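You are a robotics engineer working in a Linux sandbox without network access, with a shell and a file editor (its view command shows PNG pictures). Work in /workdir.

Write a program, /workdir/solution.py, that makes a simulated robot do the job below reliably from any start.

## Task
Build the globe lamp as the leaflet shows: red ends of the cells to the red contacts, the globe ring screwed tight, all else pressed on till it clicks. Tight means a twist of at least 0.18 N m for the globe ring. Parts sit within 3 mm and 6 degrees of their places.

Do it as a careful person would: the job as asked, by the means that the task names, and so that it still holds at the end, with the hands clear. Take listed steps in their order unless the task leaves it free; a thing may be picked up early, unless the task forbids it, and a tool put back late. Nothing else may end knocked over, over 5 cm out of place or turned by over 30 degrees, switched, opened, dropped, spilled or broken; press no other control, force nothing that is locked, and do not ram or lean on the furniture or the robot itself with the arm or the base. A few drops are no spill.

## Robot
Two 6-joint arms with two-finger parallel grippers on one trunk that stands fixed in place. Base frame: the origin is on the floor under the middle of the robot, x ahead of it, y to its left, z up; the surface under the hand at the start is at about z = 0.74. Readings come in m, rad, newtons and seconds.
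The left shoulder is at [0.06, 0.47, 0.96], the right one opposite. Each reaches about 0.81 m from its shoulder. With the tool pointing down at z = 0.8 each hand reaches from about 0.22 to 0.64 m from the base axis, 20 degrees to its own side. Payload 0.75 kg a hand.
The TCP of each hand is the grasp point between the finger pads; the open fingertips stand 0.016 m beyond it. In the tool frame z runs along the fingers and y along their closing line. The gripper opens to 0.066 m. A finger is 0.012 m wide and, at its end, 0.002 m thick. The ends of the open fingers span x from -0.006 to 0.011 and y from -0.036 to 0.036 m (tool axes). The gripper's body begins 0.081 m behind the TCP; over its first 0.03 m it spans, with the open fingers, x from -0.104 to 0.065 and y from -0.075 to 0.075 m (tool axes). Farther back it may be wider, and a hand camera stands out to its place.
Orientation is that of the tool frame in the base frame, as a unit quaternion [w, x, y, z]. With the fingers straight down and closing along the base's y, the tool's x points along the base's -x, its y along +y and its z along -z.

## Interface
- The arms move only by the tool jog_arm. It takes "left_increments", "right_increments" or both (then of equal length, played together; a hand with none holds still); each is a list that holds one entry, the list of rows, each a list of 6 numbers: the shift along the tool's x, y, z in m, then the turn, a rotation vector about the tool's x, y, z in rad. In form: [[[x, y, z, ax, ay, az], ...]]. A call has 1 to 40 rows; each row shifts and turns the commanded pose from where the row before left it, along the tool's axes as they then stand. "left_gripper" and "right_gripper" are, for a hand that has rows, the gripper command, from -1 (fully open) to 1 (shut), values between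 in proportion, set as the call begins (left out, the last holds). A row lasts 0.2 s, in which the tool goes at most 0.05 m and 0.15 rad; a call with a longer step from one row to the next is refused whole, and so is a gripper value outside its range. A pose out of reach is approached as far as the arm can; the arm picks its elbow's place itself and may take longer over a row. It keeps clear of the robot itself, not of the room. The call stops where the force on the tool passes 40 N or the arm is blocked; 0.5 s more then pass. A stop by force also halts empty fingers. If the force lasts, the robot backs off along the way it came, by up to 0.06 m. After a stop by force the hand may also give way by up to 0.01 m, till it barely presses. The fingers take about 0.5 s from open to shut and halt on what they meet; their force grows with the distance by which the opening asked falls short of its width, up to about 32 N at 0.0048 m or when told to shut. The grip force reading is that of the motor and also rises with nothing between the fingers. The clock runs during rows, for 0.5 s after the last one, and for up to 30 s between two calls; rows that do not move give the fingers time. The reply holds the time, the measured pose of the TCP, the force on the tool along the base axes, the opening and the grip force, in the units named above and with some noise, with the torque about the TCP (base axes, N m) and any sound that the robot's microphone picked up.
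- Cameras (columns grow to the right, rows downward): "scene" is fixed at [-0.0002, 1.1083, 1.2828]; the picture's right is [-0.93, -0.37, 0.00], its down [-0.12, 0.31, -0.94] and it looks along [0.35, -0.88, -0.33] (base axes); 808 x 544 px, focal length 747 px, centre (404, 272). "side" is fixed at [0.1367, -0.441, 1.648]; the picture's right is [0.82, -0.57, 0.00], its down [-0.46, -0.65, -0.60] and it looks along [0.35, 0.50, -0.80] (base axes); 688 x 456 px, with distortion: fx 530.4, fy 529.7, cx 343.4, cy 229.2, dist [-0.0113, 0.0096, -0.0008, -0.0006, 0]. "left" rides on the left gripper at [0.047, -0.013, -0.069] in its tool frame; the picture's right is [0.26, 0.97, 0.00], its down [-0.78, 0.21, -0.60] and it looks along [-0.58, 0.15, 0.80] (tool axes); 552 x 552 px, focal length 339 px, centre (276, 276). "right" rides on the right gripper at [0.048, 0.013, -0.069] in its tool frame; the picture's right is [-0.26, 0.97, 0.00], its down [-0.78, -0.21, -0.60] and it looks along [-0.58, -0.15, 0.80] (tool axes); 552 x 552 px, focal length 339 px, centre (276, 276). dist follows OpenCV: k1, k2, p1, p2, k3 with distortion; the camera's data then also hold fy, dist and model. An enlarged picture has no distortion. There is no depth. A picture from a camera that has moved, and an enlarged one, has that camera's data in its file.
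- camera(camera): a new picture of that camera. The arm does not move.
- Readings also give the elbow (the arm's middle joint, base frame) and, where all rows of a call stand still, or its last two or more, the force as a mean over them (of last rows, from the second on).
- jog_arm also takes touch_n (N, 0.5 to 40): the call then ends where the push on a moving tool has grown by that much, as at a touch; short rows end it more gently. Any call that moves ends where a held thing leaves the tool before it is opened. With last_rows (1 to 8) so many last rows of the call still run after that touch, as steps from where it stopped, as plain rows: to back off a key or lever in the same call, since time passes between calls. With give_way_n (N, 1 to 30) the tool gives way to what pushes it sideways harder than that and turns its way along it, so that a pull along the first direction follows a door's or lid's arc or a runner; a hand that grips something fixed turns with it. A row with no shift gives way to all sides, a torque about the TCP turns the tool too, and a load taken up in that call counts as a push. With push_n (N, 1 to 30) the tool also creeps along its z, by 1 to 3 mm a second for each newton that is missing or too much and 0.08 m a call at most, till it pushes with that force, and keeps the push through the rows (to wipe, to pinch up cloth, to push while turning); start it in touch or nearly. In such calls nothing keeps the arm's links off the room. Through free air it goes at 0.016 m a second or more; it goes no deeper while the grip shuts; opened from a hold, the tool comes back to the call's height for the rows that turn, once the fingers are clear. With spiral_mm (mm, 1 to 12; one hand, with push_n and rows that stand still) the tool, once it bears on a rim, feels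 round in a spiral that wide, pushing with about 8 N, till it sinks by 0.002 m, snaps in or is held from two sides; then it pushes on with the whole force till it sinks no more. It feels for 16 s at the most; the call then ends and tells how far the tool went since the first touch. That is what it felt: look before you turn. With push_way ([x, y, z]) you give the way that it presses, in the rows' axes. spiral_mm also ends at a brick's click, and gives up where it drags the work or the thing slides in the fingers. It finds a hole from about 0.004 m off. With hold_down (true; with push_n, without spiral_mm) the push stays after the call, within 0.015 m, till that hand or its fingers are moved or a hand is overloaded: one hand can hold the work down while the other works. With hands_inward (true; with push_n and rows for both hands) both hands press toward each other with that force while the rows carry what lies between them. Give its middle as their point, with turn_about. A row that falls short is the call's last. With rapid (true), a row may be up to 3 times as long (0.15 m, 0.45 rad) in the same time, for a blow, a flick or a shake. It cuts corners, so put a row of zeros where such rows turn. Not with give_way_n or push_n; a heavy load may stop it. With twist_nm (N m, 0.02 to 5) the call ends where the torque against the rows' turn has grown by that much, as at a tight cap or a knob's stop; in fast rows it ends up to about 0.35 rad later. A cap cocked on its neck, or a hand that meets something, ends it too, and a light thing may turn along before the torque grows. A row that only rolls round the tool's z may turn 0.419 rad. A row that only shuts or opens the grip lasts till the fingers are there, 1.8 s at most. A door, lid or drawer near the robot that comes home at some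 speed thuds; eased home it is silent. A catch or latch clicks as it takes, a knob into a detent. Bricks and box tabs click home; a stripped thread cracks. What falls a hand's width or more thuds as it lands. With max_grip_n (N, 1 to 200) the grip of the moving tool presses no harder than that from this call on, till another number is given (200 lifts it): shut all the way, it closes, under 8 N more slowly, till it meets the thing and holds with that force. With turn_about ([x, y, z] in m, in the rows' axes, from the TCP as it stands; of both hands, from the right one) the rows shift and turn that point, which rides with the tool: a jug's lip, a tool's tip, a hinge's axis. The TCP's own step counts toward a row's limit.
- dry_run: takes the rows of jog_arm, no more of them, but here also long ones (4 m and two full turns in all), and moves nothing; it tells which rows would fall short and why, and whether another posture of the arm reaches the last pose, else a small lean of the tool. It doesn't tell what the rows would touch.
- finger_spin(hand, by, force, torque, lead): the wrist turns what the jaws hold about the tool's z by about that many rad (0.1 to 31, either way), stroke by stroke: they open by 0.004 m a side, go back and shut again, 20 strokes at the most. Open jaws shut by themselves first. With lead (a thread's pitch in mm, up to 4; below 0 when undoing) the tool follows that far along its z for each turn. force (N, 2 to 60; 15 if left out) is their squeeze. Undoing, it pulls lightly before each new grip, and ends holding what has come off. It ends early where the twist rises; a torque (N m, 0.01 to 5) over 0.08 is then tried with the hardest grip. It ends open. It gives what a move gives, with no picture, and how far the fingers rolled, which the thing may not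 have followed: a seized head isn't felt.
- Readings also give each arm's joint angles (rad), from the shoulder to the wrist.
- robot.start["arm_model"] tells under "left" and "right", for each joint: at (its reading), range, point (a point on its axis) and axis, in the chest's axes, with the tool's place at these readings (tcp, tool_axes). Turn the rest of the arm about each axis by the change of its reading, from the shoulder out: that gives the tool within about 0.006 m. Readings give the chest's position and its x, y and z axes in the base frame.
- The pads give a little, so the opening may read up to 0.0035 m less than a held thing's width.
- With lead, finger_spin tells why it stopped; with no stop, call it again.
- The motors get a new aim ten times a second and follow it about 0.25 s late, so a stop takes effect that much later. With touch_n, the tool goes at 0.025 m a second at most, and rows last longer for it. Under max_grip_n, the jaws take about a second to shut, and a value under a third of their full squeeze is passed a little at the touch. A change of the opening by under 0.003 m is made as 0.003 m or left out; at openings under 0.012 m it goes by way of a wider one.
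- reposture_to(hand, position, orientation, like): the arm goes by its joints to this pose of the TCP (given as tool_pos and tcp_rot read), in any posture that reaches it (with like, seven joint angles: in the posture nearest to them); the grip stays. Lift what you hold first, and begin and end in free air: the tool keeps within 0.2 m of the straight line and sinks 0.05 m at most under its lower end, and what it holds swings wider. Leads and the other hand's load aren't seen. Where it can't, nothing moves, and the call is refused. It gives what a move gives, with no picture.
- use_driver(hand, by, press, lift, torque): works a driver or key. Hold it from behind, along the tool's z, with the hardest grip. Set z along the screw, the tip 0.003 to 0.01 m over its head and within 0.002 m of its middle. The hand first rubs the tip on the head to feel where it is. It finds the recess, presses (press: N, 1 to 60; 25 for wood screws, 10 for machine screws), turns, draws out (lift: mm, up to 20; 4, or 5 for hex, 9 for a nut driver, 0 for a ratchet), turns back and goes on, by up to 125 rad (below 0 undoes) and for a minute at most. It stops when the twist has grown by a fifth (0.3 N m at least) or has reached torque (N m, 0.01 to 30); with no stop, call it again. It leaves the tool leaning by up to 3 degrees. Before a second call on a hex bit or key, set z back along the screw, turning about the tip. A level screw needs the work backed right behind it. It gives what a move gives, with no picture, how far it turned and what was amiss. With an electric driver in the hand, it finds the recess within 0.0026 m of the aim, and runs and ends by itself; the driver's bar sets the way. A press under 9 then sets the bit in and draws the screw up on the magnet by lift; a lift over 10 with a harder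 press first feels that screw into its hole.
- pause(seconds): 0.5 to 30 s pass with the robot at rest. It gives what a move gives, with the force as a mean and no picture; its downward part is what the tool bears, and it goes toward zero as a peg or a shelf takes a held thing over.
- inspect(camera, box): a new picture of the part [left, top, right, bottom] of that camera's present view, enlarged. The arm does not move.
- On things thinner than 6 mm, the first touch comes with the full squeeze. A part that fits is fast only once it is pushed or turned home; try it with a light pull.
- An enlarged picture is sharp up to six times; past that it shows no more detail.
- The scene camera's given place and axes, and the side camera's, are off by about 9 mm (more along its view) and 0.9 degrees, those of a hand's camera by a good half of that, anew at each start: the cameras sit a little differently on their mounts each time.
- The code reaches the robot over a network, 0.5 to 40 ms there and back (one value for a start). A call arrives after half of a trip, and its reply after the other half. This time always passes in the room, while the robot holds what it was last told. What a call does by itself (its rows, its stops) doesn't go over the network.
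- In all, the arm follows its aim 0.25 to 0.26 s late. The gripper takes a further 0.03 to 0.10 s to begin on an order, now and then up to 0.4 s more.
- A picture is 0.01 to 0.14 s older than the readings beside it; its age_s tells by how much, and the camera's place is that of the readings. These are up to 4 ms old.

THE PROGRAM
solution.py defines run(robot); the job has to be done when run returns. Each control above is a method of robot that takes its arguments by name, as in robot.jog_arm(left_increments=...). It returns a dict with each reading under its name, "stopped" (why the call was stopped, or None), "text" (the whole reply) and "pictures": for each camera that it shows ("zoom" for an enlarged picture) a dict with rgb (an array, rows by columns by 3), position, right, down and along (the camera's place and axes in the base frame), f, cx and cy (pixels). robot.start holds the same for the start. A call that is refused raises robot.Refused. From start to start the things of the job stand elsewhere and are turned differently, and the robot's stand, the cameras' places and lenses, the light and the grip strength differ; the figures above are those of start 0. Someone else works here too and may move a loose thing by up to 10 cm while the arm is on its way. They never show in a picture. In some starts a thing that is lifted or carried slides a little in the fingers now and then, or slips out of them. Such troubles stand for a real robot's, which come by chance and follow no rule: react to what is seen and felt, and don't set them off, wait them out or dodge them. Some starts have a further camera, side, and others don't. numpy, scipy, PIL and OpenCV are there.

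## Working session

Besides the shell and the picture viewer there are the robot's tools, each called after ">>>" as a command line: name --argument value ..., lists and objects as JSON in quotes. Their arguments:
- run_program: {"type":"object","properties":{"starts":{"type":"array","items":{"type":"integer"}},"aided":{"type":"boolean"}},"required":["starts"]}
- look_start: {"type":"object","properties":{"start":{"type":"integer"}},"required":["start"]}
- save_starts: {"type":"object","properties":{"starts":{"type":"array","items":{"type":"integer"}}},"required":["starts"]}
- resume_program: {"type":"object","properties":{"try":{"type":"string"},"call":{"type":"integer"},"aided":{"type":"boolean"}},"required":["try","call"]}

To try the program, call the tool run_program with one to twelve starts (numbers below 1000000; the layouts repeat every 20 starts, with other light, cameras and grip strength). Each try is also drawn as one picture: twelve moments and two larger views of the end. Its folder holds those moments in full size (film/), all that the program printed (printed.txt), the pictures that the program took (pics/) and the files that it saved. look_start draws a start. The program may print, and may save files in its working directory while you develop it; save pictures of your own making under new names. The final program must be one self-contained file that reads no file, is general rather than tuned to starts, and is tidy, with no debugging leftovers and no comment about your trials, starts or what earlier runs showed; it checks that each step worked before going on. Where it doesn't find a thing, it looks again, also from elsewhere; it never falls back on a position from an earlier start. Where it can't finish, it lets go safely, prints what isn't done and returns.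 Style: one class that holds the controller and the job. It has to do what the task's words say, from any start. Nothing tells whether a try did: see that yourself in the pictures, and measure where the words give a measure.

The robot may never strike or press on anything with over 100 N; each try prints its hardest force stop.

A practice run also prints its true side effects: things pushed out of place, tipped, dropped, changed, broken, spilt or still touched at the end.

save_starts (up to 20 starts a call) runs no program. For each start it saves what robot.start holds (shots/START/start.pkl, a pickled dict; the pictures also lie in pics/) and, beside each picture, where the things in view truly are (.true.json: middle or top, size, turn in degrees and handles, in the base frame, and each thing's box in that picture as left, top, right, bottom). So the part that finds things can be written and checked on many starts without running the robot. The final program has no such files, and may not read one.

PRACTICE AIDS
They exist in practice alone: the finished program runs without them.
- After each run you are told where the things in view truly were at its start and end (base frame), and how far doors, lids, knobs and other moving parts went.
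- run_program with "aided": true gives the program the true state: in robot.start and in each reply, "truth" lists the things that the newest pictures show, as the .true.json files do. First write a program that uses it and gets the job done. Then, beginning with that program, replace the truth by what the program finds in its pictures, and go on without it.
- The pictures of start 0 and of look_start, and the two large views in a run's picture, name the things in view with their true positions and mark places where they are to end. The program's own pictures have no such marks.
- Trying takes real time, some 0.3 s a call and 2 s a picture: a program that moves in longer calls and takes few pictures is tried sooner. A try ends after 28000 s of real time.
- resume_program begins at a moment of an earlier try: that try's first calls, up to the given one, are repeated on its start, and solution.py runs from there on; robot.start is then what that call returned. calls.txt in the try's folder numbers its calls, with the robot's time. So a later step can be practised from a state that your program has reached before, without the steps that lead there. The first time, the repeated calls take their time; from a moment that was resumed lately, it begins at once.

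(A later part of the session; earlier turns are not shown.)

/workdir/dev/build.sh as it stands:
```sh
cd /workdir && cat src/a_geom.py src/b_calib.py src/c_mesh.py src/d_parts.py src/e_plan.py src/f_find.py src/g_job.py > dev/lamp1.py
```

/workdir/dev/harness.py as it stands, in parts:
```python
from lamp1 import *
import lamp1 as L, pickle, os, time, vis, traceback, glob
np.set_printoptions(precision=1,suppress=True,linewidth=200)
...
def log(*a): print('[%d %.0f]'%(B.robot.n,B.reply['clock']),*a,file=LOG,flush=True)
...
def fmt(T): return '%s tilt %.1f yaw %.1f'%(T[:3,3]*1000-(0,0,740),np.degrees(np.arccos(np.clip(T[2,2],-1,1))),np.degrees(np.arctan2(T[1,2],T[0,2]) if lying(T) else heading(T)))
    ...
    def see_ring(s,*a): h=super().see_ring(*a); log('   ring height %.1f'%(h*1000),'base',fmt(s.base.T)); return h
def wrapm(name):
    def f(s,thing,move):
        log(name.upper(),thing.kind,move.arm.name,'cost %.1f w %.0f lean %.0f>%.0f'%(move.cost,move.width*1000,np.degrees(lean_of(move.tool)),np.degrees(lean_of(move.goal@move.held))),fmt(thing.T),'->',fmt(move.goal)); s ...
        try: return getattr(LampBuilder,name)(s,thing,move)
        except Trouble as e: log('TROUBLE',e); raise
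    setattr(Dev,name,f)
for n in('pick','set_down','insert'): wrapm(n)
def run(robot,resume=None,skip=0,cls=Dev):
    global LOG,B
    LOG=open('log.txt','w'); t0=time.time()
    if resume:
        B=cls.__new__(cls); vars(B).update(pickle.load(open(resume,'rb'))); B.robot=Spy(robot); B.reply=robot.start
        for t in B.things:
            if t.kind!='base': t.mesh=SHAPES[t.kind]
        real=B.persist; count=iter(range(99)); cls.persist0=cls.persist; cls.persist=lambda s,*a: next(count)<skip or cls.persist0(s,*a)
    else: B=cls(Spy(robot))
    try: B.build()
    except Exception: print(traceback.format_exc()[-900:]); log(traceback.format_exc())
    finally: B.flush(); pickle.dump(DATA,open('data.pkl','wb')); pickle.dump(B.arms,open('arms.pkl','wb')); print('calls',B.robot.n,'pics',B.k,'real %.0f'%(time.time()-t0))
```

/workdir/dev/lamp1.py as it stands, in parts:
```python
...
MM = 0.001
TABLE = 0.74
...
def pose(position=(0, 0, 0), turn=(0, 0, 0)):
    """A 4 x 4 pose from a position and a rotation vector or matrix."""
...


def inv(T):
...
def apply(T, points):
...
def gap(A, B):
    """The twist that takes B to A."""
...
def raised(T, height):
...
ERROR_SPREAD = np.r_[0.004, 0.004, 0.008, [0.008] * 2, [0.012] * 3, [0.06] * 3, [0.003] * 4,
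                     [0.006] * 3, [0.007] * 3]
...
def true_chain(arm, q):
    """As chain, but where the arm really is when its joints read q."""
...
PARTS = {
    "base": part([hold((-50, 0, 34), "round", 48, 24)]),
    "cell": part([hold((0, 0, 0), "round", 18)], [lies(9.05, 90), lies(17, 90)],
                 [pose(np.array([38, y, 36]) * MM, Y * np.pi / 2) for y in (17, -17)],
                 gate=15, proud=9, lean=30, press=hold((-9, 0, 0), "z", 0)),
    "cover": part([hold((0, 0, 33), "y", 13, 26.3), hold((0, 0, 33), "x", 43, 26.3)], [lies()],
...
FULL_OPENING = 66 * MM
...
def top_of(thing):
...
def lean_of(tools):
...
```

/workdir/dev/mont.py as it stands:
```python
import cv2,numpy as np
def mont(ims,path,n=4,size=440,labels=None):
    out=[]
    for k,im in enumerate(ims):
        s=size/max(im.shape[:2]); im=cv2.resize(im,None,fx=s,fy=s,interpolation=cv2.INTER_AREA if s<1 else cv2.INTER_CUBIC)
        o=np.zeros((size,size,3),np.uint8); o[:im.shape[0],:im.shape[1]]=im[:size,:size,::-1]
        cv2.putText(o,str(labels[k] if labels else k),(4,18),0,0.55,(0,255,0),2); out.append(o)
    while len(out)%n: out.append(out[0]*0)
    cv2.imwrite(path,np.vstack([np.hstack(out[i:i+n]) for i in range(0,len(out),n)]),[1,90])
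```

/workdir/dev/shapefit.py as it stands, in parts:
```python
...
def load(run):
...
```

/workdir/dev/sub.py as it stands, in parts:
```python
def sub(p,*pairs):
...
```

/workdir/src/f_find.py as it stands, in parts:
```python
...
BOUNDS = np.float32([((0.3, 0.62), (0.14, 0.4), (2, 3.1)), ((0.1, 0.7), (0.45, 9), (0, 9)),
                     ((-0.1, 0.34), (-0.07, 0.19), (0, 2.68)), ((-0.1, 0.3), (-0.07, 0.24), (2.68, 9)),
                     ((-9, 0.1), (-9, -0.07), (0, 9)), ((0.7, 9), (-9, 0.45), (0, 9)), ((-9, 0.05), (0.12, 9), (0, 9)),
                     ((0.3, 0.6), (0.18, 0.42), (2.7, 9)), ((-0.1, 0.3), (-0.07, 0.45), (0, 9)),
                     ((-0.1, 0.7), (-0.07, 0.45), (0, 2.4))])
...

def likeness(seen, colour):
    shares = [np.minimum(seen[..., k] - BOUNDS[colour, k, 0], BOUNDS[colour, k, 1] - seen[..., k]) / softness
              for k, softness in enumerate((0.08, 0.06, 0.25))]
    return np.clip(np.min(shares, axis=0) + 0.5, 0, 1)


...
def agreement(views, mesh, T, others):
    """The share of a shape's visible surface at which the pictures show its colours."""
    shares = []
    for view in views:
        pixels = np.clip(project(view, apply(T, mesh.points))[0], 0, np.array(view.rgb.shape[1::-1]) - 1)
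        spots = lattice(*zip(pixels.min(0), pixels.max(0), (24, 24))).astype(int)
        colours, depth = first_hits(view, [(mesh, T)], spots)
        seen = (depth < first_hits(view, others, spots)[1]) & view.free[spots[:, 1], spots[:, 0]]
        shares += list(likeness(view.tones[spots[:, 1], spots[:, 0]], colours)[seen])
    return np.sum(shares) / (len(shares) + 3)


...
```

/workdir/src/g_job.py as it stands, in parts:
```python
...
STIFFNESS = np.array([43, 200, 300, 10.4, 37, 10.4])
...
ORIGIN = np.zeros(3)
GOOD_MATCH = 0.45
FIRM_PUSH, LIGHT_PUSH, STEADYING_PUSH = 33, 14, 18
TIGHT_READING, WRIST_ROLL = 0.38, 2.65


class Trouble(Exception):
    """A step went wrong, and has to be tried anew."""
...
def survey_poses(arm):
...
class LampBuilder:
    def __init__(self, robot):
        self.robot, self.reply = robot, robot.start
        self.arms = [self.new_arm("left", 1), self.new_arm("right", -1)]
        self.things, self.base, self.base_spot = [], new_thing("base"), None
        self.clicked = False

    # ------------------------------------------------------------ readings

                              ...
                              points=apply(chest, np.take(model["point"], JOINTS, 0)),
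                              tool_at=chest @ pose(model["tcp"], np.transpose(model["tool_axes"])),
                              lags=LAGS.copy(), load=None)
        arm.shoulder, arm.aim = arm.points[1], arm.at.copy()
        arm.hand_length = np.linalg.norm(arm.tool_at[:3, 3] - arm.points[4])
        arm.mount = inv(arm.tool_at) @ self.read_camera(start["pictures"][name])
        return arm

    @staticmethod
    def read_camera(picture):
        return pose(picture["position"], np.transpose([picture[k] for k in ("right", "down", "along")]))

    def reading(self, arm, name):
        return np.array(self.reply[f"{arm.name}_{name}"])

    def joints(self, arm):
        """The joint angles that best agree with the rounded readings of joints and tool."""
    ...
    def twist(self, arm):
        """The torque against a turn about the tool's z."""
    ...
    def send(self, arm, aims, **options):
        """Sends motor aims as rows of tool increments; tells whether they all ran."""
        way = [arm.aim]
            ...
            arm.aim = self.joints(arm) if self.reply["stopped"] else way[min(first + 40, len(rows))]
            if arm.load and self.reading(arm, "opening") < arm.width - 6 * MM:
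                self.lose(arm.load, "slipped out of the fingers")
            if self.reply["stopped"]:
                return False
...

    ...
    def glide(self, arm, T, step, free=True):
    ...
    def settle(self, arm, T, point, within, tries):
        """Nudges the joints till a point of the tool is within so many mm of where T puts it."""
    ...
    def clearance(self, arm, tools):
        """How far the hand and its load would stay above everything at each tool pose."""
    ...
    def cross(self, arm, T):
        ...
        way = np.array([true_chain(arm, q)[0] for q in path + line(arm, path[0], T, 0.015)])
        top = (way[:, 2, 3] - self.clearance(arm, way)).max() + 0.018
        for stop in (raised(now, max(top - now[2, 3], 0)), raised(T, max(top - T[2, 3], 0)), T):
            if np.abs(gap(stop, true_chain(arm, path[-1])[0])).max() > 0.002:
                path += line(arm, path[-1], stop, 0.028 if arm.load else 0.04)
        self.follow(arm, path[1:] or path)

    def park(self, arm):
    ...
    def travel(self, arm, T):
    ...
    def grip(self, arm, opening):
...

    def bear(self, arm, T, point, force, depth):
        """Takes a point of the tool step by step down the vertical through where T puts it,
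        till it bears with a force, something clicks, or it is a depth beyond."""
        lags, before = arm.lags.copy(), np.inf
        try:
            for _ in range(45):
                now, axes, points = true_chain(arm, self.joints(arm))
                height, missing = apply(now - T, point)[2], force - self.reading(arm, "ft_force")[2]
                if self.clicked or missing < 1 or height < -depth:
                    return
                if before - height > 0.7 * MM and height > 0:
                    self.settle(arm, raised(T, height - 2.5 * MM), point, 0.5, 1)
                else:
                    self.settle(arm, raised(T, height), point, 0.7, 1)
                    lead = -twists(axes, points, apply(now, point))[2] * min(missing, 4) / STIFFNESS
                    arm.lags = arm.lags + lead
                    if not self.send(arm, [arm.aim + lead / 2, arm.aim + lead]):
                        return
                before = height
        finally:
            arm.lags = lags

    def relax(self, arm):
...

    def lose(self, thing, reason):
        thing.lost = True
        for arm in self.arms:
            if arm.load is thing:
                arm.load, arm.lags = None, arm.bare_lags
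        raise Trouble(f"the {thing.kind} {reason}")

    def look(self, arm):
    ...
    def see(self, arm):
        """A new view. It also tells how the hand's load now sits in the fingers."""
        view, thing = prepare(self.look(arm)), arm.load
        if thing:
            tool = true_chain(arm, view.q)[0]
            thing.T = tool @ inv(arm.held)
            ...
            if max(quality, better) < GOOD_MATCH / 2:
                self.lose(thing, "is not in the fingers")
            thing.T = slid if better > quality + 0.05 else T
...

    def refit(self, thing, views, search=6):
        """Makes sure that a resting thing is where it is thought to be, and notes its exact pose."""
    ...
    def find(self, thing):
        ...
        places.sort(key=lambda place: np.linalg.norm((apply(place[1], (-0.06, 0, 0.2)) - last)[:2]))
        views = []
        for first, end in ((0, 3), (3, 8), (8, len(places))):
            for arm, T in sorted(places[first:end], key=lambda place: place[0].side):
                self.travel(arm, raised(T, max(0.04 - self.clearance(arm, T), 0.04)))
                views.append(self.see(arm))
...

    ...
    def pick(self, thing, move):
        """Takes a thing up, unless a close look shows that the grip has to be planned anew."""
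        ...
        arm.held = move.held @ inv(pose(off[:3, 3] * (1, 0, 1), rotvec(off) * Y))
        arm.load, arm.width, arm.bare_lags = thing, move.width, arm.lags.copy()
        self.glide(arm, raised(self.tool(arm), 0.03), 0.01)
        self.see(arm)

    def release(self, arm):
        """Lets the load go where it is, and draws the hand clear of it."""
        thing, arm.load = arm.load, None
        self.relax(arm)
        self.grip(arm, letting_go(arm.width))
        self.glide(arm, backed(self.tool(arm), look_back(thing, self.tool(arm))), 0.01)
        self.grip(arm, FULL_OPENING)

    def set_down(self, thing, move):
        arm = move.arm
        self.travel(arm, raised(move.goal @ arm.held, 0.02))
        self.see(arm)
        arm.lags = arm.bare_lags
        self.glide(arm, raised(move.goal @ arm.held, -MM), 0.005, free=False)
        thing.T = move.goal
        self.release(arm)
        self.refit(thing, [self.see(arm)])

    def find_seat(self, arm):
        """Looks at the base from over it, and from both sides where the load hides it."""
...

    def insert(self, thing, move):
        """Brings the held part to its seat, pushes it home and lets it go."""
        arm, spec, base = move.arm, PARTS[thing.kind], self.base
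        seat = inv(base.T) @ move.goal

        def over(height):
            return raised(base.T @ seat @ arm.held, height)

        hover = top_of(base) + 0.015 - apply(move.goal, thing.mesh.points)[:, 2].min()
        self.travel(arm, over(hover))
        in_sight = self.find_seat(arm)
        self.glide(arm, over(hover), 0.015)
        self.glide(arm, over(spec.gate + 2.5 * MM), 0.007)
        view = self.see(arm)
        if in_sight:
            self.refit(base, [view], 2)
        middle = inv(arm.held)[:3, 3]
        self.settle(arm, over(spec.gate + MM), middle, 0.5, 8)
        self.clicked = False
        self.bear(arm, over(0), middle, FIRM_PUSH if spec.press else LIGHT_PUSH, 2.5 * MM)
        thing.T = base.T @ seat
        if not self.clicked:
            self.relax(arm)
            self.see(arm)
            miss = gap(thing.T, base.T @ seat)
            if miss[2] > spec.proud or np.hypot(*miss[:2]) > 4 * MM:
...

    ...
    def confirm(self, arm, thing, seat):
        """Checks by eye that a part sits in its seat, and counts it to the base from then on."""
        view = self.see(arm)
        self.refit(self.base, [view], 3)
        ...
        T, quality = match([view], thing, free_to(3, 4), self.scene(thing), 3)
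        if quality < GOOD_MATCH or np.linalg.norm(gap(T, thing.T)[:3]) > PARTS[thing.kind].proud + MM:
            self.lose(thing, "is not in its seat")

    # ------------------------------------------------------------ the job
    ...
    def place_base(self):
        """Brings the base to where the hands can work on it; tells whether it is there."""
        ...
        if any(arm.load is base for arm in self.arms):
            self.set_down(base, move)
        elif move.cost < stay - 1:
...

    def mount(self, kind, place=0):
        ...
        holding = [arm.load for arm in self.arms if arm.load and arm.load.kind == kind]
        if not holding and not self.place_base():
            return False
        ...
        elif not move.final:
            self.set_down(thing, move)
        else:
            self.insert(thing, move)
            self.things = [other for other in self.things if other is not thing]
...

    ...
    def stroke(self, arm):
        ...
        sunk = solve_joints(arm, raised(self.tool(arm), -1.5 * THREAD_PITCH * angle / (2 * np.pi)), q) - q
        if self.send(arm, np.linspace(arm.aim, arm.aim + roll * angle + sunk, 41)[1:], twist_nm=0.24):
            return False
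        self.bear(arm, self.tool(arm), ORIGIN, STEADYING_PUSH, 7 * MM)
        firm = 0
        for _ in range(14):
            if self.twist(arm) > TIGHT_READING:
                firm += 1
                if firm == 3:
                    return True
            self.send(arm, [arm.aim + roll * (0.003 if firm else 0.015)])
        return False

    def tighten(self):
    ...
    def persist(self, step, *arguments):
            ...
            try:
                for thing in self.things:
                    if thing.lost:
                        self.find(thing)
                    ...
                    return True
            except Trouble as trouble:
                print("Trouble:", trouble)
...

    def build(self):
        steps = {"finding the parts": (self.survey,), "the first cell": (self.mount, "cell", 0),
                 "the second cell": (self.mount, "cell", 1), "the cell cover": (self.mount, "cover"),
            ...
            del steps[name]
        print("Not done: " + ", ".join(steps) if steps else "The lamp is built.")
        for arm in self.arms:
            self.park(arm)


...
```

```bash
cd /workdir; for d in runs/022_*; do echo $d $(ls -lrt --time-style=+%H:%M:%S $d | awk 'NR==2{print $6,$7} END{print $6,$7}'); done; grep -v "s8 q" runs/025_start28/log.txt | sed -n '88,150p' | cut -c1-150; df -h /workdir | tail -1; du -sh runs
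```

```text
runs/022_start20 00:00:00 film.png 15:59:01 survey.pkl
runs/022_start21 00:00:00 film.png 15:59:34 survey.pkl
runs/022_start22 00:00:00 film.png 15:59:18 survey.pkl
runs/022_start23 00:00:00 film.png 15:59:07 survey.pkl
runs/022_start24 00:00:00 film.png 15:59:32 survey.pkl
runs/022_start25 00:00:00 film.png 15:59:18 survey.pkl
runs/022_start26 00:00:00 film.png 15:59:06 survey.pkl
runs/022_start27 00:00:00 film.png 15:59:18 survey.pkl
runs/022_start28 00:00:00 film.png 15:59:21 survey.pkl
runs/022_start29 00:00:00 film.png 15:59:02 survey.pkl
[117 531]      match globe pic [78] s3 q 0.99 col 0.99 [-1.  -1.4  1.8] [-0.1 -0.2  0.1]
[118 533] ========== mount ('ring',) checkpoint 118
[118 533] PICK ring left cost 0.4 w 58 lean 8>8 [393.7 275.    0.6] tilt 0.3 yaw -10.7 -> [335.4  79.2  36.1] tilt 0.2 yaw -44.1
[122 542]      match ring pic [79] s6 q 0.65 col 0.86 [ 2.1 -2.1 -0.3] [ 0.   0.  -1.5]
[124 544]      match ring pic [80] s2 q 0.58 col 0.86 [-0.3  1.   0.3] [ 0.  -0.  -0.4]
[127 547]    settle 1 [ 0.7  0.1 -0.1] [-0.2 -0.1 -0.2]
[128 548]    shut left tool [398.8 273.6  20.1] F [-8.9  6.4  4.5] open 56.8
[130 550]    crept [-0.1  0.4  0.1]
[130 550]      match ring pic [81] s2 q 0.86 col 0.83 [ 0.5 -0.5  0.6] [ 0.2 -0.5 -0.2]
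[130 550] INSERT ring left cost 0.3 w 58 lean 8>7 [397.5 274.8  31.6] tilt 0.4 yaw -13.1 -> [335.4  79.2  36.1] tilt 0.2 yaw -44.1
[132 555]      match ring pic [82] s2 q 0.91 col 0.84 [ 0.1 -0.1 -0.1] [-0.2  0.1 -0.1]
[132 555]      match base pic [82] s6 q 0.95 col 0.91 [-0.8 -1.2  0.3] [0.1 0.  0.1]
[135 560]      match ring pic [83] s2 q 0.89 col 0.80 [-0.  0.  0.] [ 0.1 -0.2 -0.3]
[135 560]      match base pic [83] s2 q 0.95 col 0.93 [0.2 0.  0.2] [ 0.  -0.   0.1]
[136 564]    settle 1 [-0.1  0.1 -1. ] [ 0.3 -0.1 -0.5]
[136 564]    bear 14 left tool [336.2  76.  124.4] F [-2.   3.   2.6] open 56.8 [-0.1  0.1 69. ] [ 0.3 -0.1 -0.5]
[137 565]        . left tool [336.4  74.6 121.7] F [0.4 0.2 4.3] open 56.8 twist 0.02 q7 -0.05 [ 0.2 -1.3 66.3] [ 0.2 -0.2  0.1]
[138 566]        . left tool [337.6  76.7 120. ] F [ 0.5 -3.6  5.4] open 56.8 twist -0.01 q7 -0.06 [ 1.3  0.9 64.6] [ 0.5 -0.  -0.1]
[139 567]        . left tool [336.   76.3 116.8] F [ 0.4 -1.2  5.1] open 56.8 twist -0.04 q7 -0.06 [-0.5  0.4 61.4] [0.5 0.7 0.3]
[140 568]        . left tool [337.4  75.  116.5] F [ 10.7 -16.4  -4.7] open 56.8 twist -0.02 q7 -0.07 [ 1.1 -1.1 61.1] [-0.3  0.1  0.1]
[141 568]        . left tool [336.2  76.6 116.2] F [  9.5 -15.   -5.7] open 56.8 twist 0.03 q7 -0.07 [-0.2  0.7 60.8] [0.1 0.4 0. ]
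[142 569]        . left tool [334.8  78.9 114.9] F [  8.2 -12.9  -2.8] open 56.8 twist 0.06 q7 -0.07 [-1.7  3.1 59.5] [ 0.5  0.6 -0.1]
[143 570]        . left tool [333.6  78.  104.1] F [-3.5  5.2  2.8] open 56.8 twist -0.07 q7 -0.07 [-3.   2.3 48.7] [ 0.9  1.  -0.5]
[144 571]        . left tool [338.1  76.3 102.2] F [ 1.7 -1.2  4.8] open 56.8 twist 0.04 q7 -0.05 [ 1.9  0.5 46.8] [ 0.6 -0.4  0. ]
[145 572]        . left tool [334.7  77.   98.4] F [ 3.3 -3.3  5.2] open 56.8 twist -0.06 q7 -0.06 [-1.6  1.1 43. ] [ 0.3  0.2 -0.2]
[146 573]        . left tool [335.2  76.8  95.6] F [ 0.8 -1.5  5.2] open 56.8 twist 0.04 q7 -0.07 [-1.2  0.9 40.2] [ 0.2  0.3 -0. ]
[147 574]        . left tool [335.8  76.   92.4] F [-2.   1.5  4.3] open 56.8 twist 0.05 q7 -0.06 [-0.5  0.  37. ] [-0.   0.1  0. ]
[148 575]        . left tool [335.9  76.5  88.1] F [-5.5  7.   4. ] open 56.8 twist 0.12 q7 -0.06 [-0.5  0.6 32.7] [ 0.3  0.2 -0. ]
[149 576]        . left tool [336.1  76.3  84.5] F [-6.4  7.5  3.6] open 56.8 twist 0.09 q7 -0.06 [-0.2  0.4 29.1] [ 0.3  0.3 -0. ]
[150 577]        . left tool [336.9  76.1  82.5] F [-5.5  5.   3. ] open 56.8 twist 0.09 q7 -0.07 [ 0.6  0.1 27.1] [0.2 0.2 0.1]
[151 578]        . left tool [336.1  75.2  80. ] F [-1.4  3.   3.5] open 56.8 twist 0.09 q7 -0.07 [-0.2 -0.7 24.5] [ 0.2  0.2 -0.1]
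[152 579]        . left tool [337.7  75.   79.4] F [ 0.6 -2.4  5.4] open 56.8 twist 0.09 q7 -0.07 [ 1.4 -0.9 23.9] [ 0.  -0.  -0.3]
[153 580]        . left tool [336.4  75.8  78.6] F [-1.4  1.4  3.4] open 56.8 twist -0.04 q7 -0.07 [-0.1 -0.1 23.2] [0.2 0.5 0.2]
[154 580]        . left tool [334.1  77.3  74.6] F [ 2.7 -3.   5.2] open 56.8 twist 0.02 q7 -0.07 [-2.5  1.5 19.2] [0.7 1.1 0.1]
[155 581]        . left tool [335.5  77.4  69.5] F [ 2.5 -3.6  4.8] open 56.8 twist 0.08 q7 -0.07 [-1.   1.4 14.1] [0.  0.5 0.2]
[156 582]        . left tool [336.2  78.4  62.4] F [ 2.8 -3.   5. ] open 56.8 twist 0.07 q7 -0.07 [-0.2  2.5  6.9] [0.3 0.2 0.1]
[157 583]        . left tool [335.2  76.4  57.9] F [1.2 0.6 5.2] open 56.8 twist 0.07 q7 -0.07 [-1.   0.5  2.4] [ 0.2 -0.  -0.2]
[158 584]        . left tool [335.1  76.1  55.6] F [-4.6  5.   9.2] open 56.8 twist -0.07 q7 -0.07 [-1.2  0.1  0.2] [ 0.1  0.1 -0.4]
[159 585]        . left tool [335.2  76.1  55.6] F [-6.6  7.1 12.1] open 56.8 twist -0.04 q7 -0.07 [-1.1  0.1  0.2] [ 0.1  0.1 -0.4]
[160 586]        . left tool [335.2  76.1  55.6] F [-6.8  8.  14.5] open 56.8 twist 0.01 q7 -0.07 [-1.1  0.1  0.1] [ 0.1  0.1 -0.4]
[161 587]        . left tool [335.3  76.   55.4] F [-0.7 -2.  20.1] open 56.8 twist -0.04 q7 -0.07 [-1.  0. -0.] [-0.   0.  -0.3]
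[163 588]    crept [0.4 0.1 0.1]
[163 588]      match ring pic [84] s2 q 0.80 col 0.70 [-0.2  0.1  2. ] [-1.4 -1.3  0.1]
[168 595]      match base pic [85] s3 q 0.95 col 0.93 [-0.6  0.7  0.1] [-0.3 -0.2  0.7]
[168 595]      match ring pic [85] s3 q 0.77 col 0.70 [-0.1 -0.4  0.4] [-0.8 -0.2 -0.6]
[169 598] ========== tighten () checkpoint 169
[172 606]      match ring pic [86] s2 q 0.79 col 0.67 [ 0.2 -0.5  1.8] [ 1.   0.4 -0. ]
[172 606]    ring height 35.6 base [334.2  30.5   0.1] tilt 0.1 yaw -88.4
[174 609]      match ring pic [87] s2 q 0.86 col 0.77 [ 0.3 -0.4  0.4] [0.7 0.3 0.1]
[174 609]    ring height 35.9 base [334.8  29.8   0.1] tilt 0.1 yaw -88.2
[178 614]    settle 3 [ 0.1  0.4 -0.1] [-0.1  0.2 -0. ]
[179 616]    shut left tool [333.6  79.9  56.5] F [  6.7 -11.5  -0.2] open 56.8
[179 616]    bear 18 left tool [333.6  79.9  56.5] F [  6.7 -11.5  -0.2] open 56.8
[180 616]        . left tool [333.7  79.9  56.4] F [ 10.7 -15.2   0.2] open 56.8 twist 0.01 q7 2.66
[181 617]        . left tool [333.6  79.9  56.4] F [ 0.8 -1.8 -0.2] open 56.8 twist 0.02 q7 2.66
[182 618]        . left tool [333.3  80.2  56.5] F [ 1.9 -4.6  0.9] open 56.8 twist 0.10 q7 2.66
[183 619]        . left tool [333.3  80.2  56.4] F [ 2.2 -3.5  6.1] open 56.8 twist -0.03 q7 2.66
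[184 620]        . left tool [333.3  80.1  56.3] F [ 2.6 -5.4 10.5] open 56.8 twist -0.00 q7 2.66
[185 621]        . left tool [333.3  80.2  56.3] F [-3.3  2.8 13.7] open 56.8 twist -0.01 q7 2.66
[186 622]        . left tool [333.3  80.1  56.3] F [ 5.  -6.8 18.3] open 56.8 twist 0.05 q7 2.66
[187 630]        . left tool [332.3  80.   54.2] F [-3.6  3.6 17.3] open 56.8 twist 0.10 q7 -2.64
[191 634]    crept [-0.4  0.1 -0.1]
[191 634]      match ring pic [88] s2 q 0.75 col 0.77 [ 0.4 -0.5 -1.6] [0.3 0.5 0. ]
/dev/vda        252G  2.3G   79G   3% /
577M	runs
```

```bash
cd /workdir; grep -h "\*\*" runs/02[345]*/log.txt | cut -c1-220 | sed 's/^\[[0-9 ]*\]//' | sort | uniq -c; grep -n -B8 -A3 "LOSE" runs/024_start28/log.txt | grep -v "s8 q" | cut -c1-170 | head -40; cat dev/sub.py dev/om.py
```

```text
      5     ** jog_arm {'heard': 'snap'}
      1     ** jog_arm {'stopped in row 12 (right hand)': 'the held thing left the tool; the commanded pose is now the measured one'}
      1     ** jog_arm {'stopped in row 25 (left hand)': 'the torque grew by the amount asked; the commanded pose is now the measured one'}
24-[75 193]      match cell pic [30] s6 q 0.85 col 0.95 [-0.5  0.4  0.3] [-0.4 -0.   0.3]
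25-[77 195]      match cell pic [31] s2 q 0.84 col 0.93 [-0.2 -0.3  0.2] [-0.2  0.  -0.1]
26-[79 197]    settle 0 [0.4 0.6 0.1] [ 0.2 -0.1  0. ]
27-[80 198]    shut right tool [ 460.7 -193.1   28.2] F [-8.2 -5.9  4.1] open 17.0
28-[82 200]      match cell pic [32] s2 q 0.90 col 0.89 [-0.  -0.6  0.2] [ 0.  0. -0.]
30-[82 200] INSERT cell right cost 0.1 w 18 lean 11>8 [ 456.9 -198.5   36.7] tilt 89.3 yaw -60.5 -> [353.5 -14.4  36.7] tilt 90.0 yaw -90.3
31-[83 200]    ** jog_arm {'stopped in row 12 (right hand)': 'the held thing left the tool; the commanded pose is now the measured one'}
32:[83 204] LOSE cell slipped out of the fingers
33-[83 204] TROUBLE the cell slipped out of the fingers
34-[90 221]   spot cell 3 LOST
35-[102 249]   spot cell 8 [ 409.  -134.8   10.8] tilt 88.6 yaw -75.7
def sub(p,*pairs):
    p='/workdir/'+p; s=open(p).read()
    for a,b in pairs:
        assert s.count(a)==1,(p,a,s.count(a))
        s=s.replace(a,b)
    open(p,'w').write(s)
import sys,glob,cv2
from mont import mont
d=sorted(glob.glob(f'/workdir/runs/*{sys.argv[1]}*'))[-1]
ks=[k for p in sys.argv[4].split(',') for r in [list(map(int,p.split('-')))] for k in range(r[0],r[-1]+1)]
mont([cv2.imread(d+'/o%03d.jpg'%k)[:,:,::-1] for k in ks],'a.jpg',int(sys.argv[2]),int(sys.argv[3]),[str(k) for k in ks])
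```

```bash
cd /workdir/dev; cat > p1.py <<'EOF'
from sub import sub
sub('src/g_job.py',
('''FIRM_PUSH, LIGHT_PUSH, STEADYING_PUSH = 33, 14, 18
TIGHT_READING, WRIST_ROLL = 0.38, 2.65
''','''LIGHT_PUSH, STEADY_PUSH, FIRM_PUSH = 14, 19, 34
SEAT_SHIFTS = [pose(np.array([x, y, 0]) * 2 * MM) for x, y in ((0, 0), (1, 0), (0, 1), (-1, 0), (0, -1))]
TIGHT_TWIST, AMPLE_TWIST, WRIST_ROLL = 0.21, 0.28, 2.65
'''),
('''        self.clicked = False

    # ---''','''        self.clicked, self.running_twists = False, []

    # ---'''),
('''            if arm.load and self.reading(arm, "opening") < arm.width - 6 * MM:
                self.lose(arm.load, "slipped out of the fingers")
''','''            if arm.load and ("left the tool" in self.reply["text"] or self.reading(arm, "opening") < arm.width - 6 * MM):
                self.lose(self.unload(arm), "slipped out of the fingers")
'''),
('''        top = (way[:, 2, 3] - self.clearance(arm, way)).max() + 0.018
''','''        top = (way[:, 2, 3] - self.clearance(arm, way)).max() + 0.018
        if not arm.load and np.linalg.norm((T - now)[:2, 3]) > 0.05:
            top = max(top, TABLE + 0.115)
'''),
('''    def bear(self, arm, T, point, force, depth):
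        """Takes a point of the tool step by step down the vertical through where T puts it,
        till it bears with a force, something clicks, or it is a depth beyond."""
        lags, before = arm.lags.copy(), np.inf
        try:
            for _ in range(45):
                now, axes, points = true_chain(arm, self.joints(arm))
                height, missing = apply(now - T, point)[2], force - self.reading(arm, "ft_force")[2]
                if self.clicked or missing < 1 or height < -depth:
                    return
                if before - height > 0.7 * MM and height > 0:
                    self.settle(arm, raised(T, height - 2.5 * MM), point, 0.5, 1)
                else:
                    self.settle(arm, raised(T, height), point, 0.7, 1)
                    lead = -twists(axes, points, apply(now, point))[2] * min(missing, 4) / STIFFNESS
                    arm.lags = arm.lags + lead
                    if not self.send(arm, [arm.aim + lead / 2, arm.aim + lead]):
                        return
                before = height
        finally:
            arm.lags = lags
''','''    def bear(self, arm, T, point, force, depth, entry=np.inf):
        """Takes a point of the tool step by step down the vertical through where T puts it, till it bears with a
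        force, something clicks, or it is a depth beyond. Above an entry height it doesn't push firmly.
        Gives the height at which it ends."""
        lags, heights = arm.lags.copy(), [np.inf]
        try:
            for _ in range(45):
                now, axes, points = true_chain(arm, self.joints(arm))
                height, push = apply(now - T, point)[2], self.reading(arm, "ft_force")[2]
                missing = (force if height < entry else min(force, STEADY_PUSH)) - push
                heights.append(height)
                if self.clicked or missing < 1 or height < -depth:
                    break
                if height < 0 or (heights[-2] - height < 0.7 * MM and push > 4):
                    self.settle(arm, raised(T, height), point, 0.7, 1)
                    lead = -twists(axes, points, apply(now, point))[2] * min(missing, 4) / STIFFNESS
                    arm.lags = arm.lags + lead
                    if not self.send(arm, [arm.aim + lead / 2, arm.aim + lead]):
                        break
                elif 18 * MM < height < heights[1] - 8 * MM:
                    self.glide(arm, raised(T, 12 * MM), 0.004)
                else:
                    self.settle(arm, raised(T, height - 2.5 * MM), point, 0.5, 1)
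        finally:
            arm.lags = lags
        return heights[-1]
'''),
('''    def lose(self, thing, reason):
        thing.lost = True
        for arm in self.arms:
            if arm.load is thing:
                arm.load, arm.lags = None, arm.bare_lags
        raise Trouble(f"the {thing.kind} {reason}")
''','''    @staticmethod
    def lose(thing, reason):
        thing.lost = True
        raise Trouble(f"the {thing.kind} {reason}")
'''),
('''        if thing:
            tool = true''','''        if thing and not thing.lost:
            tool = true'''),
('''"is not in the fingers")''','''"is not seen in the fingers")'''),
('''        arm.load, arm.width, arm.bare_lags = thing, move.width, arm.lags.copy()
''','''        arm.load, arm.width, arm.bare_lags, arm.origin = thing, move.width, arm.lags.copy(), thing.T
'''),
('''    def release(self, arm):
''','''    @staticmethod
    def unload(arm):
        thing, arm.load, arm.lags = arm.load, None, arm.bare_lags
        return thing

    def release(self, arm):
'''),
('''        thing, arm.load = arm.load, None
        self.relax''','''        thing = self.unload(arm)
        self.relax'''),
('''    def set_down(self, thing, move):
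        arm = move.arm
        self.travel(arm, raised(move.goal @ arm.held, 0.02))
        self.see(arm)
        arm.lags = arm.bare_lags
        self.glide(arm, raised(move.goal @ arm.held, -MM), 0.005, free=False)
        thing.T = move.goal
''','''    def set_down(self, arm, goal):
        thing = arm.load
        self.travel(arm, raised(goal @ arm.held, 0.02))
        self.see(arm)
        arm.lags = arm.bare_lags
        self.glide(arm, raised(goal @ arm.held, -MM), 0.005, free=False)
        thing.T = goal
'''),
('''    def insert(self, thing, move):
        """Brings the held part to its seat, pushes it home and lets it go."""
        arm, spec, base = move.arm, PARTS[thing.kind], self.base
        seat = inv(base.T) @ move.goal

        def over(height):
            return raised(base.T @ seat @ arm.held, height)

        hover = top_of(base) + 0.015 - apply(move.goal, thing.mesh.points)[:, 2].min()
        self.travel(arm, over(hover))
        in_sight = self.find_seat(arm)
        self.glide(arm, over(hover), 0.015)
        self.glide(arm, over(spec.gate + 2.5 * MM), 0.007)
        view = self.see(arm)
        if in_sight:
            self.refit(base, [view], 2)
        middle = inv(arm.held)[:3, 3]
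        self.settle(arm, over(spec.gate + MM), middle, 0.5, 8)
        self.clicked = False
        self.bear(arm, over(0), middle, FIRM_PUSH if spec.press else LIGHT_PUSH, 2.5 * MM)
        thing.T = base.T @ seat
        if not self.clicked:
            self.relax(arm)
            self.see(arm)
''','''    def offer(self, arm, seat, in_sight, entry):
        """Lets the load down on a seat of the base, and pushes it home once it is below an entry height.
        Gives how far above the seat it ends."""
        spec = PARTS[arm.load.kind]
        self.glide(arm, raised(self.base.T @ seat @ arm.held, spec.gate + 2.5 * MM), 0.007)
        view = self.see(arm)
        if in_sight:
            self.refit(self.base, [view], 2)
        tool, middle = self.base.T @ seat @ arm.held, inv(arm.held)[:3, 3]
        self.settle(arm, raised(tool, spec.gate + MM), middle, 0.5, 8)
        self.clicked = False
        height = self.bear(arm, tool, middle, FIRM_PUSH if spec.press else LIGHT_PUSH, 2.5 * MM, entry)
        self.relax(arm)
        return height

    def insert(self, arm, goal):
        """Brings the load to its seat, pushes it home and lets it go."""
        thing, spec, base = arm.load, PARTS[arm.load.kind], self.base
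        seat, hover = inv(base.T) @ goal, top_of(base) + 0.015 - apply(goal, thing.mesh.points)[:, 2].min()
        self.travel(arm, raised(goal @ arm.held, hover))
        in_sight, heights = self.find_seat(arm), []
        self.glide(arm, raised(base.T @ seat @ arm.held, hover), 0.015)
        for shift in SEAT_SHIFTS:
            heights.append(self.offer(arm, shift @ seat, in_sight, spec.proud))
            if self.clicked or heights[-1] < spec.proud:
                break
        else:
            self.offer(arm, SEAT_SHIFTS[np.argmin(heights)] @ seat, in_sight, np.inf)
        thing.T = base.T @ seat
        if not self.clicked:
            self.see(arm)
'''),
('''        self.relax(arm)
        self.grip(arm, letting_go''','''        self.grip(arm, letting_go'''),
('''        thing.T = goal
        self.release(arm)''','''        self.relax(arm)
        thing.T = goal
        self.release(arm)'''),
('''        """Checks by eye that a part sits in its seat, and counts it to the base from then on."""
        view = self.see(arm)''','''        """Checks that a part is seen in its seat, and that it has clicked if it should."""
        view, spec = self.see(arm), PARTS[thing.kind]'''),
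('''        if quality < GOOD_MATCH or np.linalg.norm(gap(T, thing.T)[:3]) > PARTS[thing.kind].proud + MM:
            self.lose(thing, "is not in its seat")
''','''        seated = quality > GOOD_MATCH and np.linalg.norm(gap(T, thing.T)[:3]) < spec.proud + 1.5 * MM
        if not (seated or self.clicked and quality > GOOD_MATCH / 2):
            self.lose(thing, "is not in its seat")
        if spec.press and not self.clicked:
            raise Trouble(f"the {thing.kind} didn't click")
'''),
('''            self.set_down(base, move)''','''            self.set_down(move.arm, move.goal)'''),
('''        if not holding and not self.place_base():''','''        if not holding and kind in ("cell", "cover", "stick") and not self.place_base():'''),
('''            self.set_down(thing, move)
        else:
            self.insert(thing, move)''','''            self.set_down(move.arm, move.goal)
        else:
            self.insert(move.arm, move.goal)'''),
('''        self.clicked = False
        self.bear(arm, self.tool(arm), ORIGIN, STEADYING_PUSH, 7 * MM)
''','''        self.clicked = False
        self.bear(arm, raised(self.tool(arm), MM), ORIGIN, STEADY_PUSH, 8 * MM)
'''),
('''twist_nm=0.24):
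            return False
        self.bear(arm, self.tool(arm), ORIGIN, STEADYING_PUSH, 7 * MM)
        firm = 0
        for _ in range(14):
            if self.twist(arm) > TIGHT_READING:
                firm += 1
                if firm == 3:
                    return True
            self.send(arm, [arm.aim + roll * (0.003 if firm else 0.015)])
        return False
''','''twist_nm=0.24):
            self.running_twists.append(self.twist(arm))
            return False
        self.bear(arm, raised(self.tool(arm), MM), ORIGIN, STEADY_PUSH, 8 * MM)
        twists = [0, 0]
        while len(twists) < 18 and min(twists[-3:]) < AMPLE_TWIST:
            self.send(arm, [arm.aim + roll * (0.003 if twists[-1] > AMPLE_TWIST else 0.015)])
            twists.append(self.twist(arm) - np.clip(np.median(self.running_twists[:3] or 0.15), 0.1, 0.3))
        return sorted(twists)[-3] > TIGHT_TWIST
'''),
('''            try:
                for thing in self.things:''','''            try:
                for arm in self.arms:
                    if arm.load and arm.load.lost:
                        self.set_down(arm, arm.origin)
                for thing in self.things:'''),
('''            except Trouble as trouble:''','''            except (Trouble, self.robot.Refused) as trouble:'''),
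('''        print("Not done: " + ", ".join(steps) if steps else "The lamp is built.")
        for arm in self.arms:
            self.park(arm)
''','''        for arm in self.arms:
            self.withdraw(arm)
        print("Not done: " + ", ".join(steps) if steps else "The lamp is built.")
'''),
('''    def build(self):
''','''    def withdraw(self, arm):
        """Puts back whatever the hand still holds, and takes it clear of the work."""
        for _ in range(4):
            try:
                if arm.load:
                    self.set_down(arm, arm.origin)
                self.grip(arm, FULL_OPENING)
                return self.park(arm)
            except (Trouble, self.robot.Refused) as trouble:
                print("Trouble:", trouble)

    def build(self):
'''),
('''        views = []
        for arm in self.arms:
            for T in survey_poses(arm):''','''        views = []
        for arm in self.arms:
            arm.errors = np.zeros(len(ERROR_SPREAD))
            for T in survey_poses(arm):'''),
)
sub('src/f_find.py',
('''def likeness(seen, colour):
    shares = [np.minimum(seen[..., k] - BOUNDS[colour, k, 0], BOUNDS[colour, k, 1] - seen[..., k]) / softness
              for k, softness in enumerate((0.08, 0.06, 0.25))]
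''','''def likeness(seen, colour, sheen=0.0):
    """How well tones agree with a colour, which a sheen may make that much brighter."""
    low, high = BOUNDS[colour, :, 0], BOUNDS[colour, :, 1] + np.float32(Z * sheen)
    shares = [np.minimum(seen[..., k] - low[..., k], high[..., k] - seen[..., k]) / softness
              for k, softness in enumerate((0.08, 0.06, 0.25))]
'''),
('''spots[:, 0]], colours)[seen])''','''spots[:, 0]], colours, 0.25)[seen])'''))
sub('dev/harness.py',
('''def wrapm(name):
    def f(s,thing,move):
        log(name.upper(),thing.kind,move.arm.name,'cost %.1f w %.0f lean %.0f>%.0f'%(move.cost,move.width*1000,np.degrees(lean_of(move.tool)),np.degrees(lean_of(move.goal@move.held))),fmt(thing.T),'->',fmt(move.goal)); s.seat=inv(s.base.T)@move.goal
        try: return getattr(LampBuilder,name)(s,thing,move)
        except Trouble as e: log('TROUBLE',e); raise
    setattr(Dev,name,f)
for n in('pick','set_down','insert'): wrapm(n)
''','''    def pick(s,thing,move):
        log('PICK',thing.kind,move.arm.name,'cost %.1f w %.0f lean %.0f>%.0f'%(move.cost,move.width*1000,np.degrees(lean_of(move.tool)),np.degrees(lean_of(move.goal@move.held))),fmt(thing.T),'->',fmt(move.goal)); return super().pick(thing,move)
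    def set_down(s,arm,goal): log('SET_DOWN',arm.load.kind,arm.name,'lean %.0f'%np.degrees(lean_of(goal@arm.held)),fmt(goal)); return super().set_down(arm,goal)
    def insert(s,arm,goal): log('INSERT',arm.load.kind,arm.name,'lean %.0f'%np.degrees(lean_of(goal@arm.held)),fmt(goal)); s.seat=inv(s.base.T)@goal; return super().insert(arm,goal)
    def press(s,thing): log('PRESS',thing.kind); return super().press(thing)
    def offer(s,*a): h=super().offer(*a); log('   OFFER %.1f'%(h*1000),'clicked' if s.clicked else ''); return h
def print2(*a): print(*a); log('SAY',*a)
L.print=print2
'''),
("""print('calls',B.robot.n,'pics',B.k,'real %.0f'%(time.time()-t0))""","""print('calls',B.robot.n,'pics',B.k,'real %.0f cpu %.0f rss %d'%(time.time()-t0,time.process_time(),resource.getrusage(0).ru_maxrss/1024))"""),
("import lamp1 as L, pickle,","import lamp1 as L, resource, pickle,"))
EOF
python3 p1.py && sh build.sh && python3 -c "import harness" && cat > ../solution.py <<'EOF'
import sys; sys.path.insert(0,'/workdir/dev')
import harness
def run(robot): harness.run(robot)
EOF
cp ../solution.py sol_dev.py
(nohup sh -c 'for i in $(seq 400); do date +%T; free -m | sed -n 2p; ps -eo pcpu,rss,comm --sort=-rss | sed -n 2,5p; sleep 20; done' > /tmp/mon.txt 2>&1 &)
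```

```text
(no output)
```

>>> run_program --starts '[30,31,32,33]'

```text
start 30: the program ran to its end; ended at 948 s after 546 calls; force stops 0; side effects: none; picture: runs/026_start30/film.png
truly, at the start (base frame, m): lamp base middle [0.53, -0.094, 0.761], turned 61.0 degrees; lamp globe middle [0.374, -0.19, 0.78], turned 175.0 degrees; lamp cell middle [0.426, -0.313, 0.757], turned -85.0 degrees; lamp cell middle [0.47, -0.309, 0.757], turned -85.0 degrees; cell cover middle [0.266, -0.409, 0.759], turned 172.0 degrees; light stick middle [0.358, -0.088, 0.753], turned 129.0 degrees; globe ring middle [0.686, 0.183, 0.749], turned 139.0 degrees; lamp hat middle [0.554, 0.077, 0.756], turned -111.0 degrees; wooden ring middle [0.477, 0.076, 0.745], turned -105.0 degrees; cell rest middle [0.447, -0.311, 0.746], turned -85.0 degrees; lamp leaflet middle [0.734, -0.155, 0.873], turned -109.0 degrees
truly, at the end (base frame, m): lamp base middle [0.48, -0.122, 0.761], turned 91.0 degrees; lamp globe middle [0.48, -0.172, 0.817], turned 175.0 degrees; lamp cell middle [0.495, -0.083, 0.777], turned 91.0 degrees; lamp cell middle [0.461, -0.084, 0.776], turned 90.0 degrees; cell cover middle [0.478, -0.084, 0.784], turned 92.0 degrees; light stick middle [0.48, -0.172, 0.79], turned -67.0 degrees; globe ring middle [0.48, -0.172, 0.779], turned 20.0 degrees; lamp hat middle [0.48, -0.172, 0.865], turned 90.0 degrees; cell rest middle [0.447, -0.311, 0.746], turned -86.0 degrees
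Trouble: the ring is out of the hands' reach
Trouble: the ring is out of the hands' reach
The lamp is built.
calls 546 pics 117 real 1273 cpu 133 rss 456

start 31: the program ran to its end; ended at 795 s after 496 calls; force stops 0; side effects: none; picture: runs/026_start31/film.png
truly, at the start (base frame, m): lamp base middle [0.487, 0.175, 0.761], turned 98.0 degrees; lamp globe middle [0.573, 0.361, 0.78], turned 177.0 degrees; lamp cell middle [0.463, -0.016, 0.757], turned -79.0 degrees; lamp cell middle [0.506, -0.007, 0.757], turned -79.0 degrees; cell cover middle [0.331, 0.046, 0.759], turned 180.0 degrees; light stick middle [0.508, 0.442, 0.753], turned -87.0 degrees; globe ring middle [0.295, 0.164, 0.749], turned -36.0 degrees; lamp hat middle [0.328, 0.497, 0.756], turned -43.0 degrees; wooden ring middle [0.379, 0.302, 0.745], turned -79.0 degrees; cell rest middle [0.483, -0.012, 0.746], turned -79.0 degrees
truly, at the end (base frame, m): lamp base middle [0.48, 0.18, 0.761], turned 5.0 degrees; lamp globe middle [0.429, 0.176, 0.817], turned 146.0 degrees; lamp cell middle [0.516, 0.201, 0.777], turned 6.0 degrees; lamp cell middle [0.519, 0.167, 0.776], turned 6.0 degrees; cell cover middle [0.517, 0.184, 0.784], turned -175.0 degrees; light stick middle [0.429, 0.175, 0.791], turned -122.0 degrees; globe ring middle [0.43, 0.176, 0.779], turned 66.0 degrees; lamp hat middle [0.429, 0.176, 0.865], turned -174.0 degrees; wooden ring middle [0.379, 0.302, 0.745], turned -79.0 degrees
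The lamp is built.
calls 496 pics 91 real 1102 cpu 118 rss 457

start 32: the program ran to its end; ended at 742 s after 437 calls; force stops 0; side effects: none; picture: runs/026_start32/film.png
truly, at the start (base frame, m): lamp base middle [0.462, -0.067, 0.761], turned 130.0 degrees; lamp globe middle [0.586, 0.069, 0.78], turned 30.0 degrees; lamp cell middle [0.387, -0.269, 0.757], turned -60.0 degrees; lamp cell middle [0.425, -0.248, 0.757], turned -60.0 degrees; cell cover middle [0.479, -0.436, 0.759], turned 113.0 degrees; light stick middle [0.531, 0.301, 0.753], turned -18.0 degrees; globe ring middle [0.441, 0.204, 0.749], turned 179.0 degrees; lamp hat middle [0.617, 0.161, 0.756], turned -86.0 degrees; cell rest middle [0.405, -0.259, 0.746], turned -60.0 degrees
truly, at the end (base frame, m): lamp base middle [0.317, -0.075, 0.761], turned -87.0 degrees; lamp globe middle [0.314, -0.025, 0.817], turned -13.0 degrees; lamp cell middle [0.302, -0.114, 0.776], turned -86.0 degrees; lamp cell middle [0.336, -0.112, 0.776], turned -87.0 degrees; cell cover middle [0.319, -0.113, 0.784], turned -86.0 degrees; light stick middle [0.314, -0.025, 0.79], turned 98.0 degrees; globe ring middle [0.314, -0.025, 0.779], turned 139.0 degrees; lamp hat middle [0.314, -0.025, 0.865], turned -91.0 degrees; cell rest middle [0.405, -0.259, 0.746], turned -60.0 degrees
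Trouble: the ring is not where it was
The lamp is built.
calls 437 pics 88 real 990 cpu 102 rss 459

start 33: the program ran to its end; ended at 321 s after 117 calls; force stops 0; side effects: none; picture: runs/026_start33/film.png
truly, at the start (base frame, m): lamp base middle [0.546, 0.041, 0.761], turned -98.0 degrees; lamp globe middle [0.639, 0.365, 0.78], turned 78.0 degrees; lamp cell middle [0.394, -0.151, 0.757], turned -68.0 degrees; lamp cell middle [0.435, -0.135, 0.757], turned -68.0 degrees; cell cover middle [0.517, -0.365, 0.759], turned -68.0 degrees; light stick middle [0.649, -0.035, 0.753], turned -50.0 degrees; globe ring middle [0.365, 0.16, 0.749], turned 13.0 degrees; lamp hat middle [0.424, 0.017, 0.756], turned -63.0 degrees; cell rest middle [0.413, -0.144, 0.746], turned -68.0 degrees; wooden ring middle [0.449, 0.205, 0.745], turned -86.0 degrees
truly, at the end (base frame, m): lamp base middle [0.312, 0.0, 0.768], turned -91.0 degrees; lamp globe middle [0.639, 0.365, 0.78], turned 78.0 degrees; lamp cell middle [0.394, -0.151, 0.757], turned -68.0 degrees; lamp cell middle [0.435, -0.135, 0.757], turned -68.0 degrees; cell cover middle [0.517, -0.365, 0.759], turned -68.0 degrees; light stick middle [0.649, -0.035, 0.753], turned -50.0 degrees; globe ring middle [0.365, 0.16, 0.749], turned 13.0 degrees; lamp hat middle [0.263, 0.014, 0.756], turned -91.0 degrees; wooden ring middle [0.449, 0.205, 0.745], turned -86.0 degrees
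Trouble: the base is not where it was
Trouble: the cell is out of the hands' reach
Trouble: the cell is out of the hands' reach
Trouble: the cell is out of the hands' reach
Trouble: the cell is out of the hands' reach
Trouble: the cell is out of the hands' reach
Trouble: the cell is out of the hands' reach
Not done: the first cell, the second cell, the cell cover, the light stick, the globe, the globe ring, tightening the ring, the hat
calls 117 pics 47 real 345 cpu 63 rss 457
```

```bash
cd /workdir; sed -n '100,118p' /tmp/mon.txt; grep -v "s8 q" runs/026_start33/log.txt | cut -c1-170 | head -40
```

```text
17.3 387732 python3.13
16.2 222572 python3.13
18.3 219740 python3.13
21:39:01
Mem:            3984        1363        2466          13         375        2621
15.4 390240 python3.13
16.8 387812 python3.13
15.4 222588 python3.13
18.2 222168 python3.13
21:39:21
Mem:            3984        1359        2461          13         384        2624
14.8 390304 python3.13
16.9 387812 python3.13
14.8 222620 python3.13
18.1 222168 python3.13
21:39:41
Mem:            3984        1200        2614          13         390        2784
14.9 390304 python3.13
16.2 387812 python3.13
[1 1] ========== survey () checkpoint 1
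[10 24]    crept [-0.2  0.1 -0.3]
[31 68]    crept [ 0.2  0.3 -0.2]
[33 75]    crept [-0.1  0.1 -0.4]
[37 83]    crept [ 0.1  0.2 -0.5]
[39 90]    crept [-0.1  0.1 -0.4]
[47 107]    crept [-0.1  0.1 -0.4]
[51 115]   spot base 24 [544.5  40.8   0.3] tilt 0.3 yaw -98.4
[51 115]   spot cover 24 [ 515.3 -365.5   -0.2] tilt 0.9 yaw 112.0
[51 115]   spot globe 24 [636.8 366.4   0.5] tilt 0.4 yaw 74.9
[51 115]   spot hat 24 [421.7  17.6   0.2] tilt 0.4 yaw -64.5
[51 115]   spot cell 24 [ 392.1 -151.7   17. ] tilt 89.9 yaw -68.5
[51 115]   spot cell 24 [ 433.1 -135.5   17. ] tilt 90.0 yaw -68.5
[51 115]   spot ring 24 [363.  160.5   0.4] tilt 0.1 yaw -148.9
[51 115]   spot stick 24 [647.5 -14.   16.6] tilt 100.4 yaw -89.4
[51 115]   spot wooden ring 24 [447.2 205.4  -0.3] tilt 0.3 yaw 85.9
[52 146] ========== mount ('cell', 0) checkpoint 52
[52 146] PICK base left cost 6.4 w 48 lean 16>16 [544.5  40.8   0.3] tilt 0.3 yaw -98.4 -> [310.   0.   0.] tilt 0.0 yaw -90.0
[56 157]      match base pic [25] s6 q 0.84 col 0.94 [ 0.1  0.4 -0.7] [ 0.   0.  -0.1]
[58 159]      match base pic [26] s2 q 0.87 col 0.93 [-0.1  0.2  0.6] [0.  0.  0.3]
[64 165]    settle 4 [ 0.7 -0.8 -1.3] [ 0.2 -0.2 -0. ]
[65 166]    shut left tool [553.2  90.3  44.7] F [ 0.4 -1.1  0.5] open 49.3
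[67 168]      match base pic [27] s2 q 0.86 col 0.94 [-0.2 -0.2  0.8] [-0.2 -1.1 -0.3]
[67 168] SET_DOWN base left lean 15 [310.   0.   0.] tilt 0.0 yaw -90.0
[69 173]      match base pic [28] s2 q 0.87 col 0.93 [ 0. -0. -0.] [ 0.  0. -0.]
[75 181]      match base pic [29] s6 q 0.42 col 0.87 [6.7 0.5 0.2] [ 0.   0.  -2.1]
[75 181] LOSE base is not where it was
[75 181] SAY Trouble: the base is not where it was
[78 190]    crept [ 0.2  0.3 -0.2]
[83 204]    crept [-0.1 -0.3  0. ]
[83 204]   spot base 3 [307.7   0.2   3.9] tilt 8.4 yaw -90.4
[83 204] LOSE cell is out of the hands' reach
[83 204] SAY Trouble: the cell is out of the hands' reach
[88 221]    crept [-0.4 -0.2 -0.3]
[90 230]   spot cell 3 [ 391.9 -151.8   16.9] tilt 89.5 yaw -68.4
[90 230] LOSE cell is out of the hands' reach
[90 230] SAY Trouble: the cell is out of the hands' reach
[94 242]    crept [-0.1 -0.  -0.5]
[96 250]    crept [-0.2  0.3 -0.1]
[96 250]   spot cell 3 [ 391.8 -152.1   16.9] tilt 90.1 yaw -68.4
```

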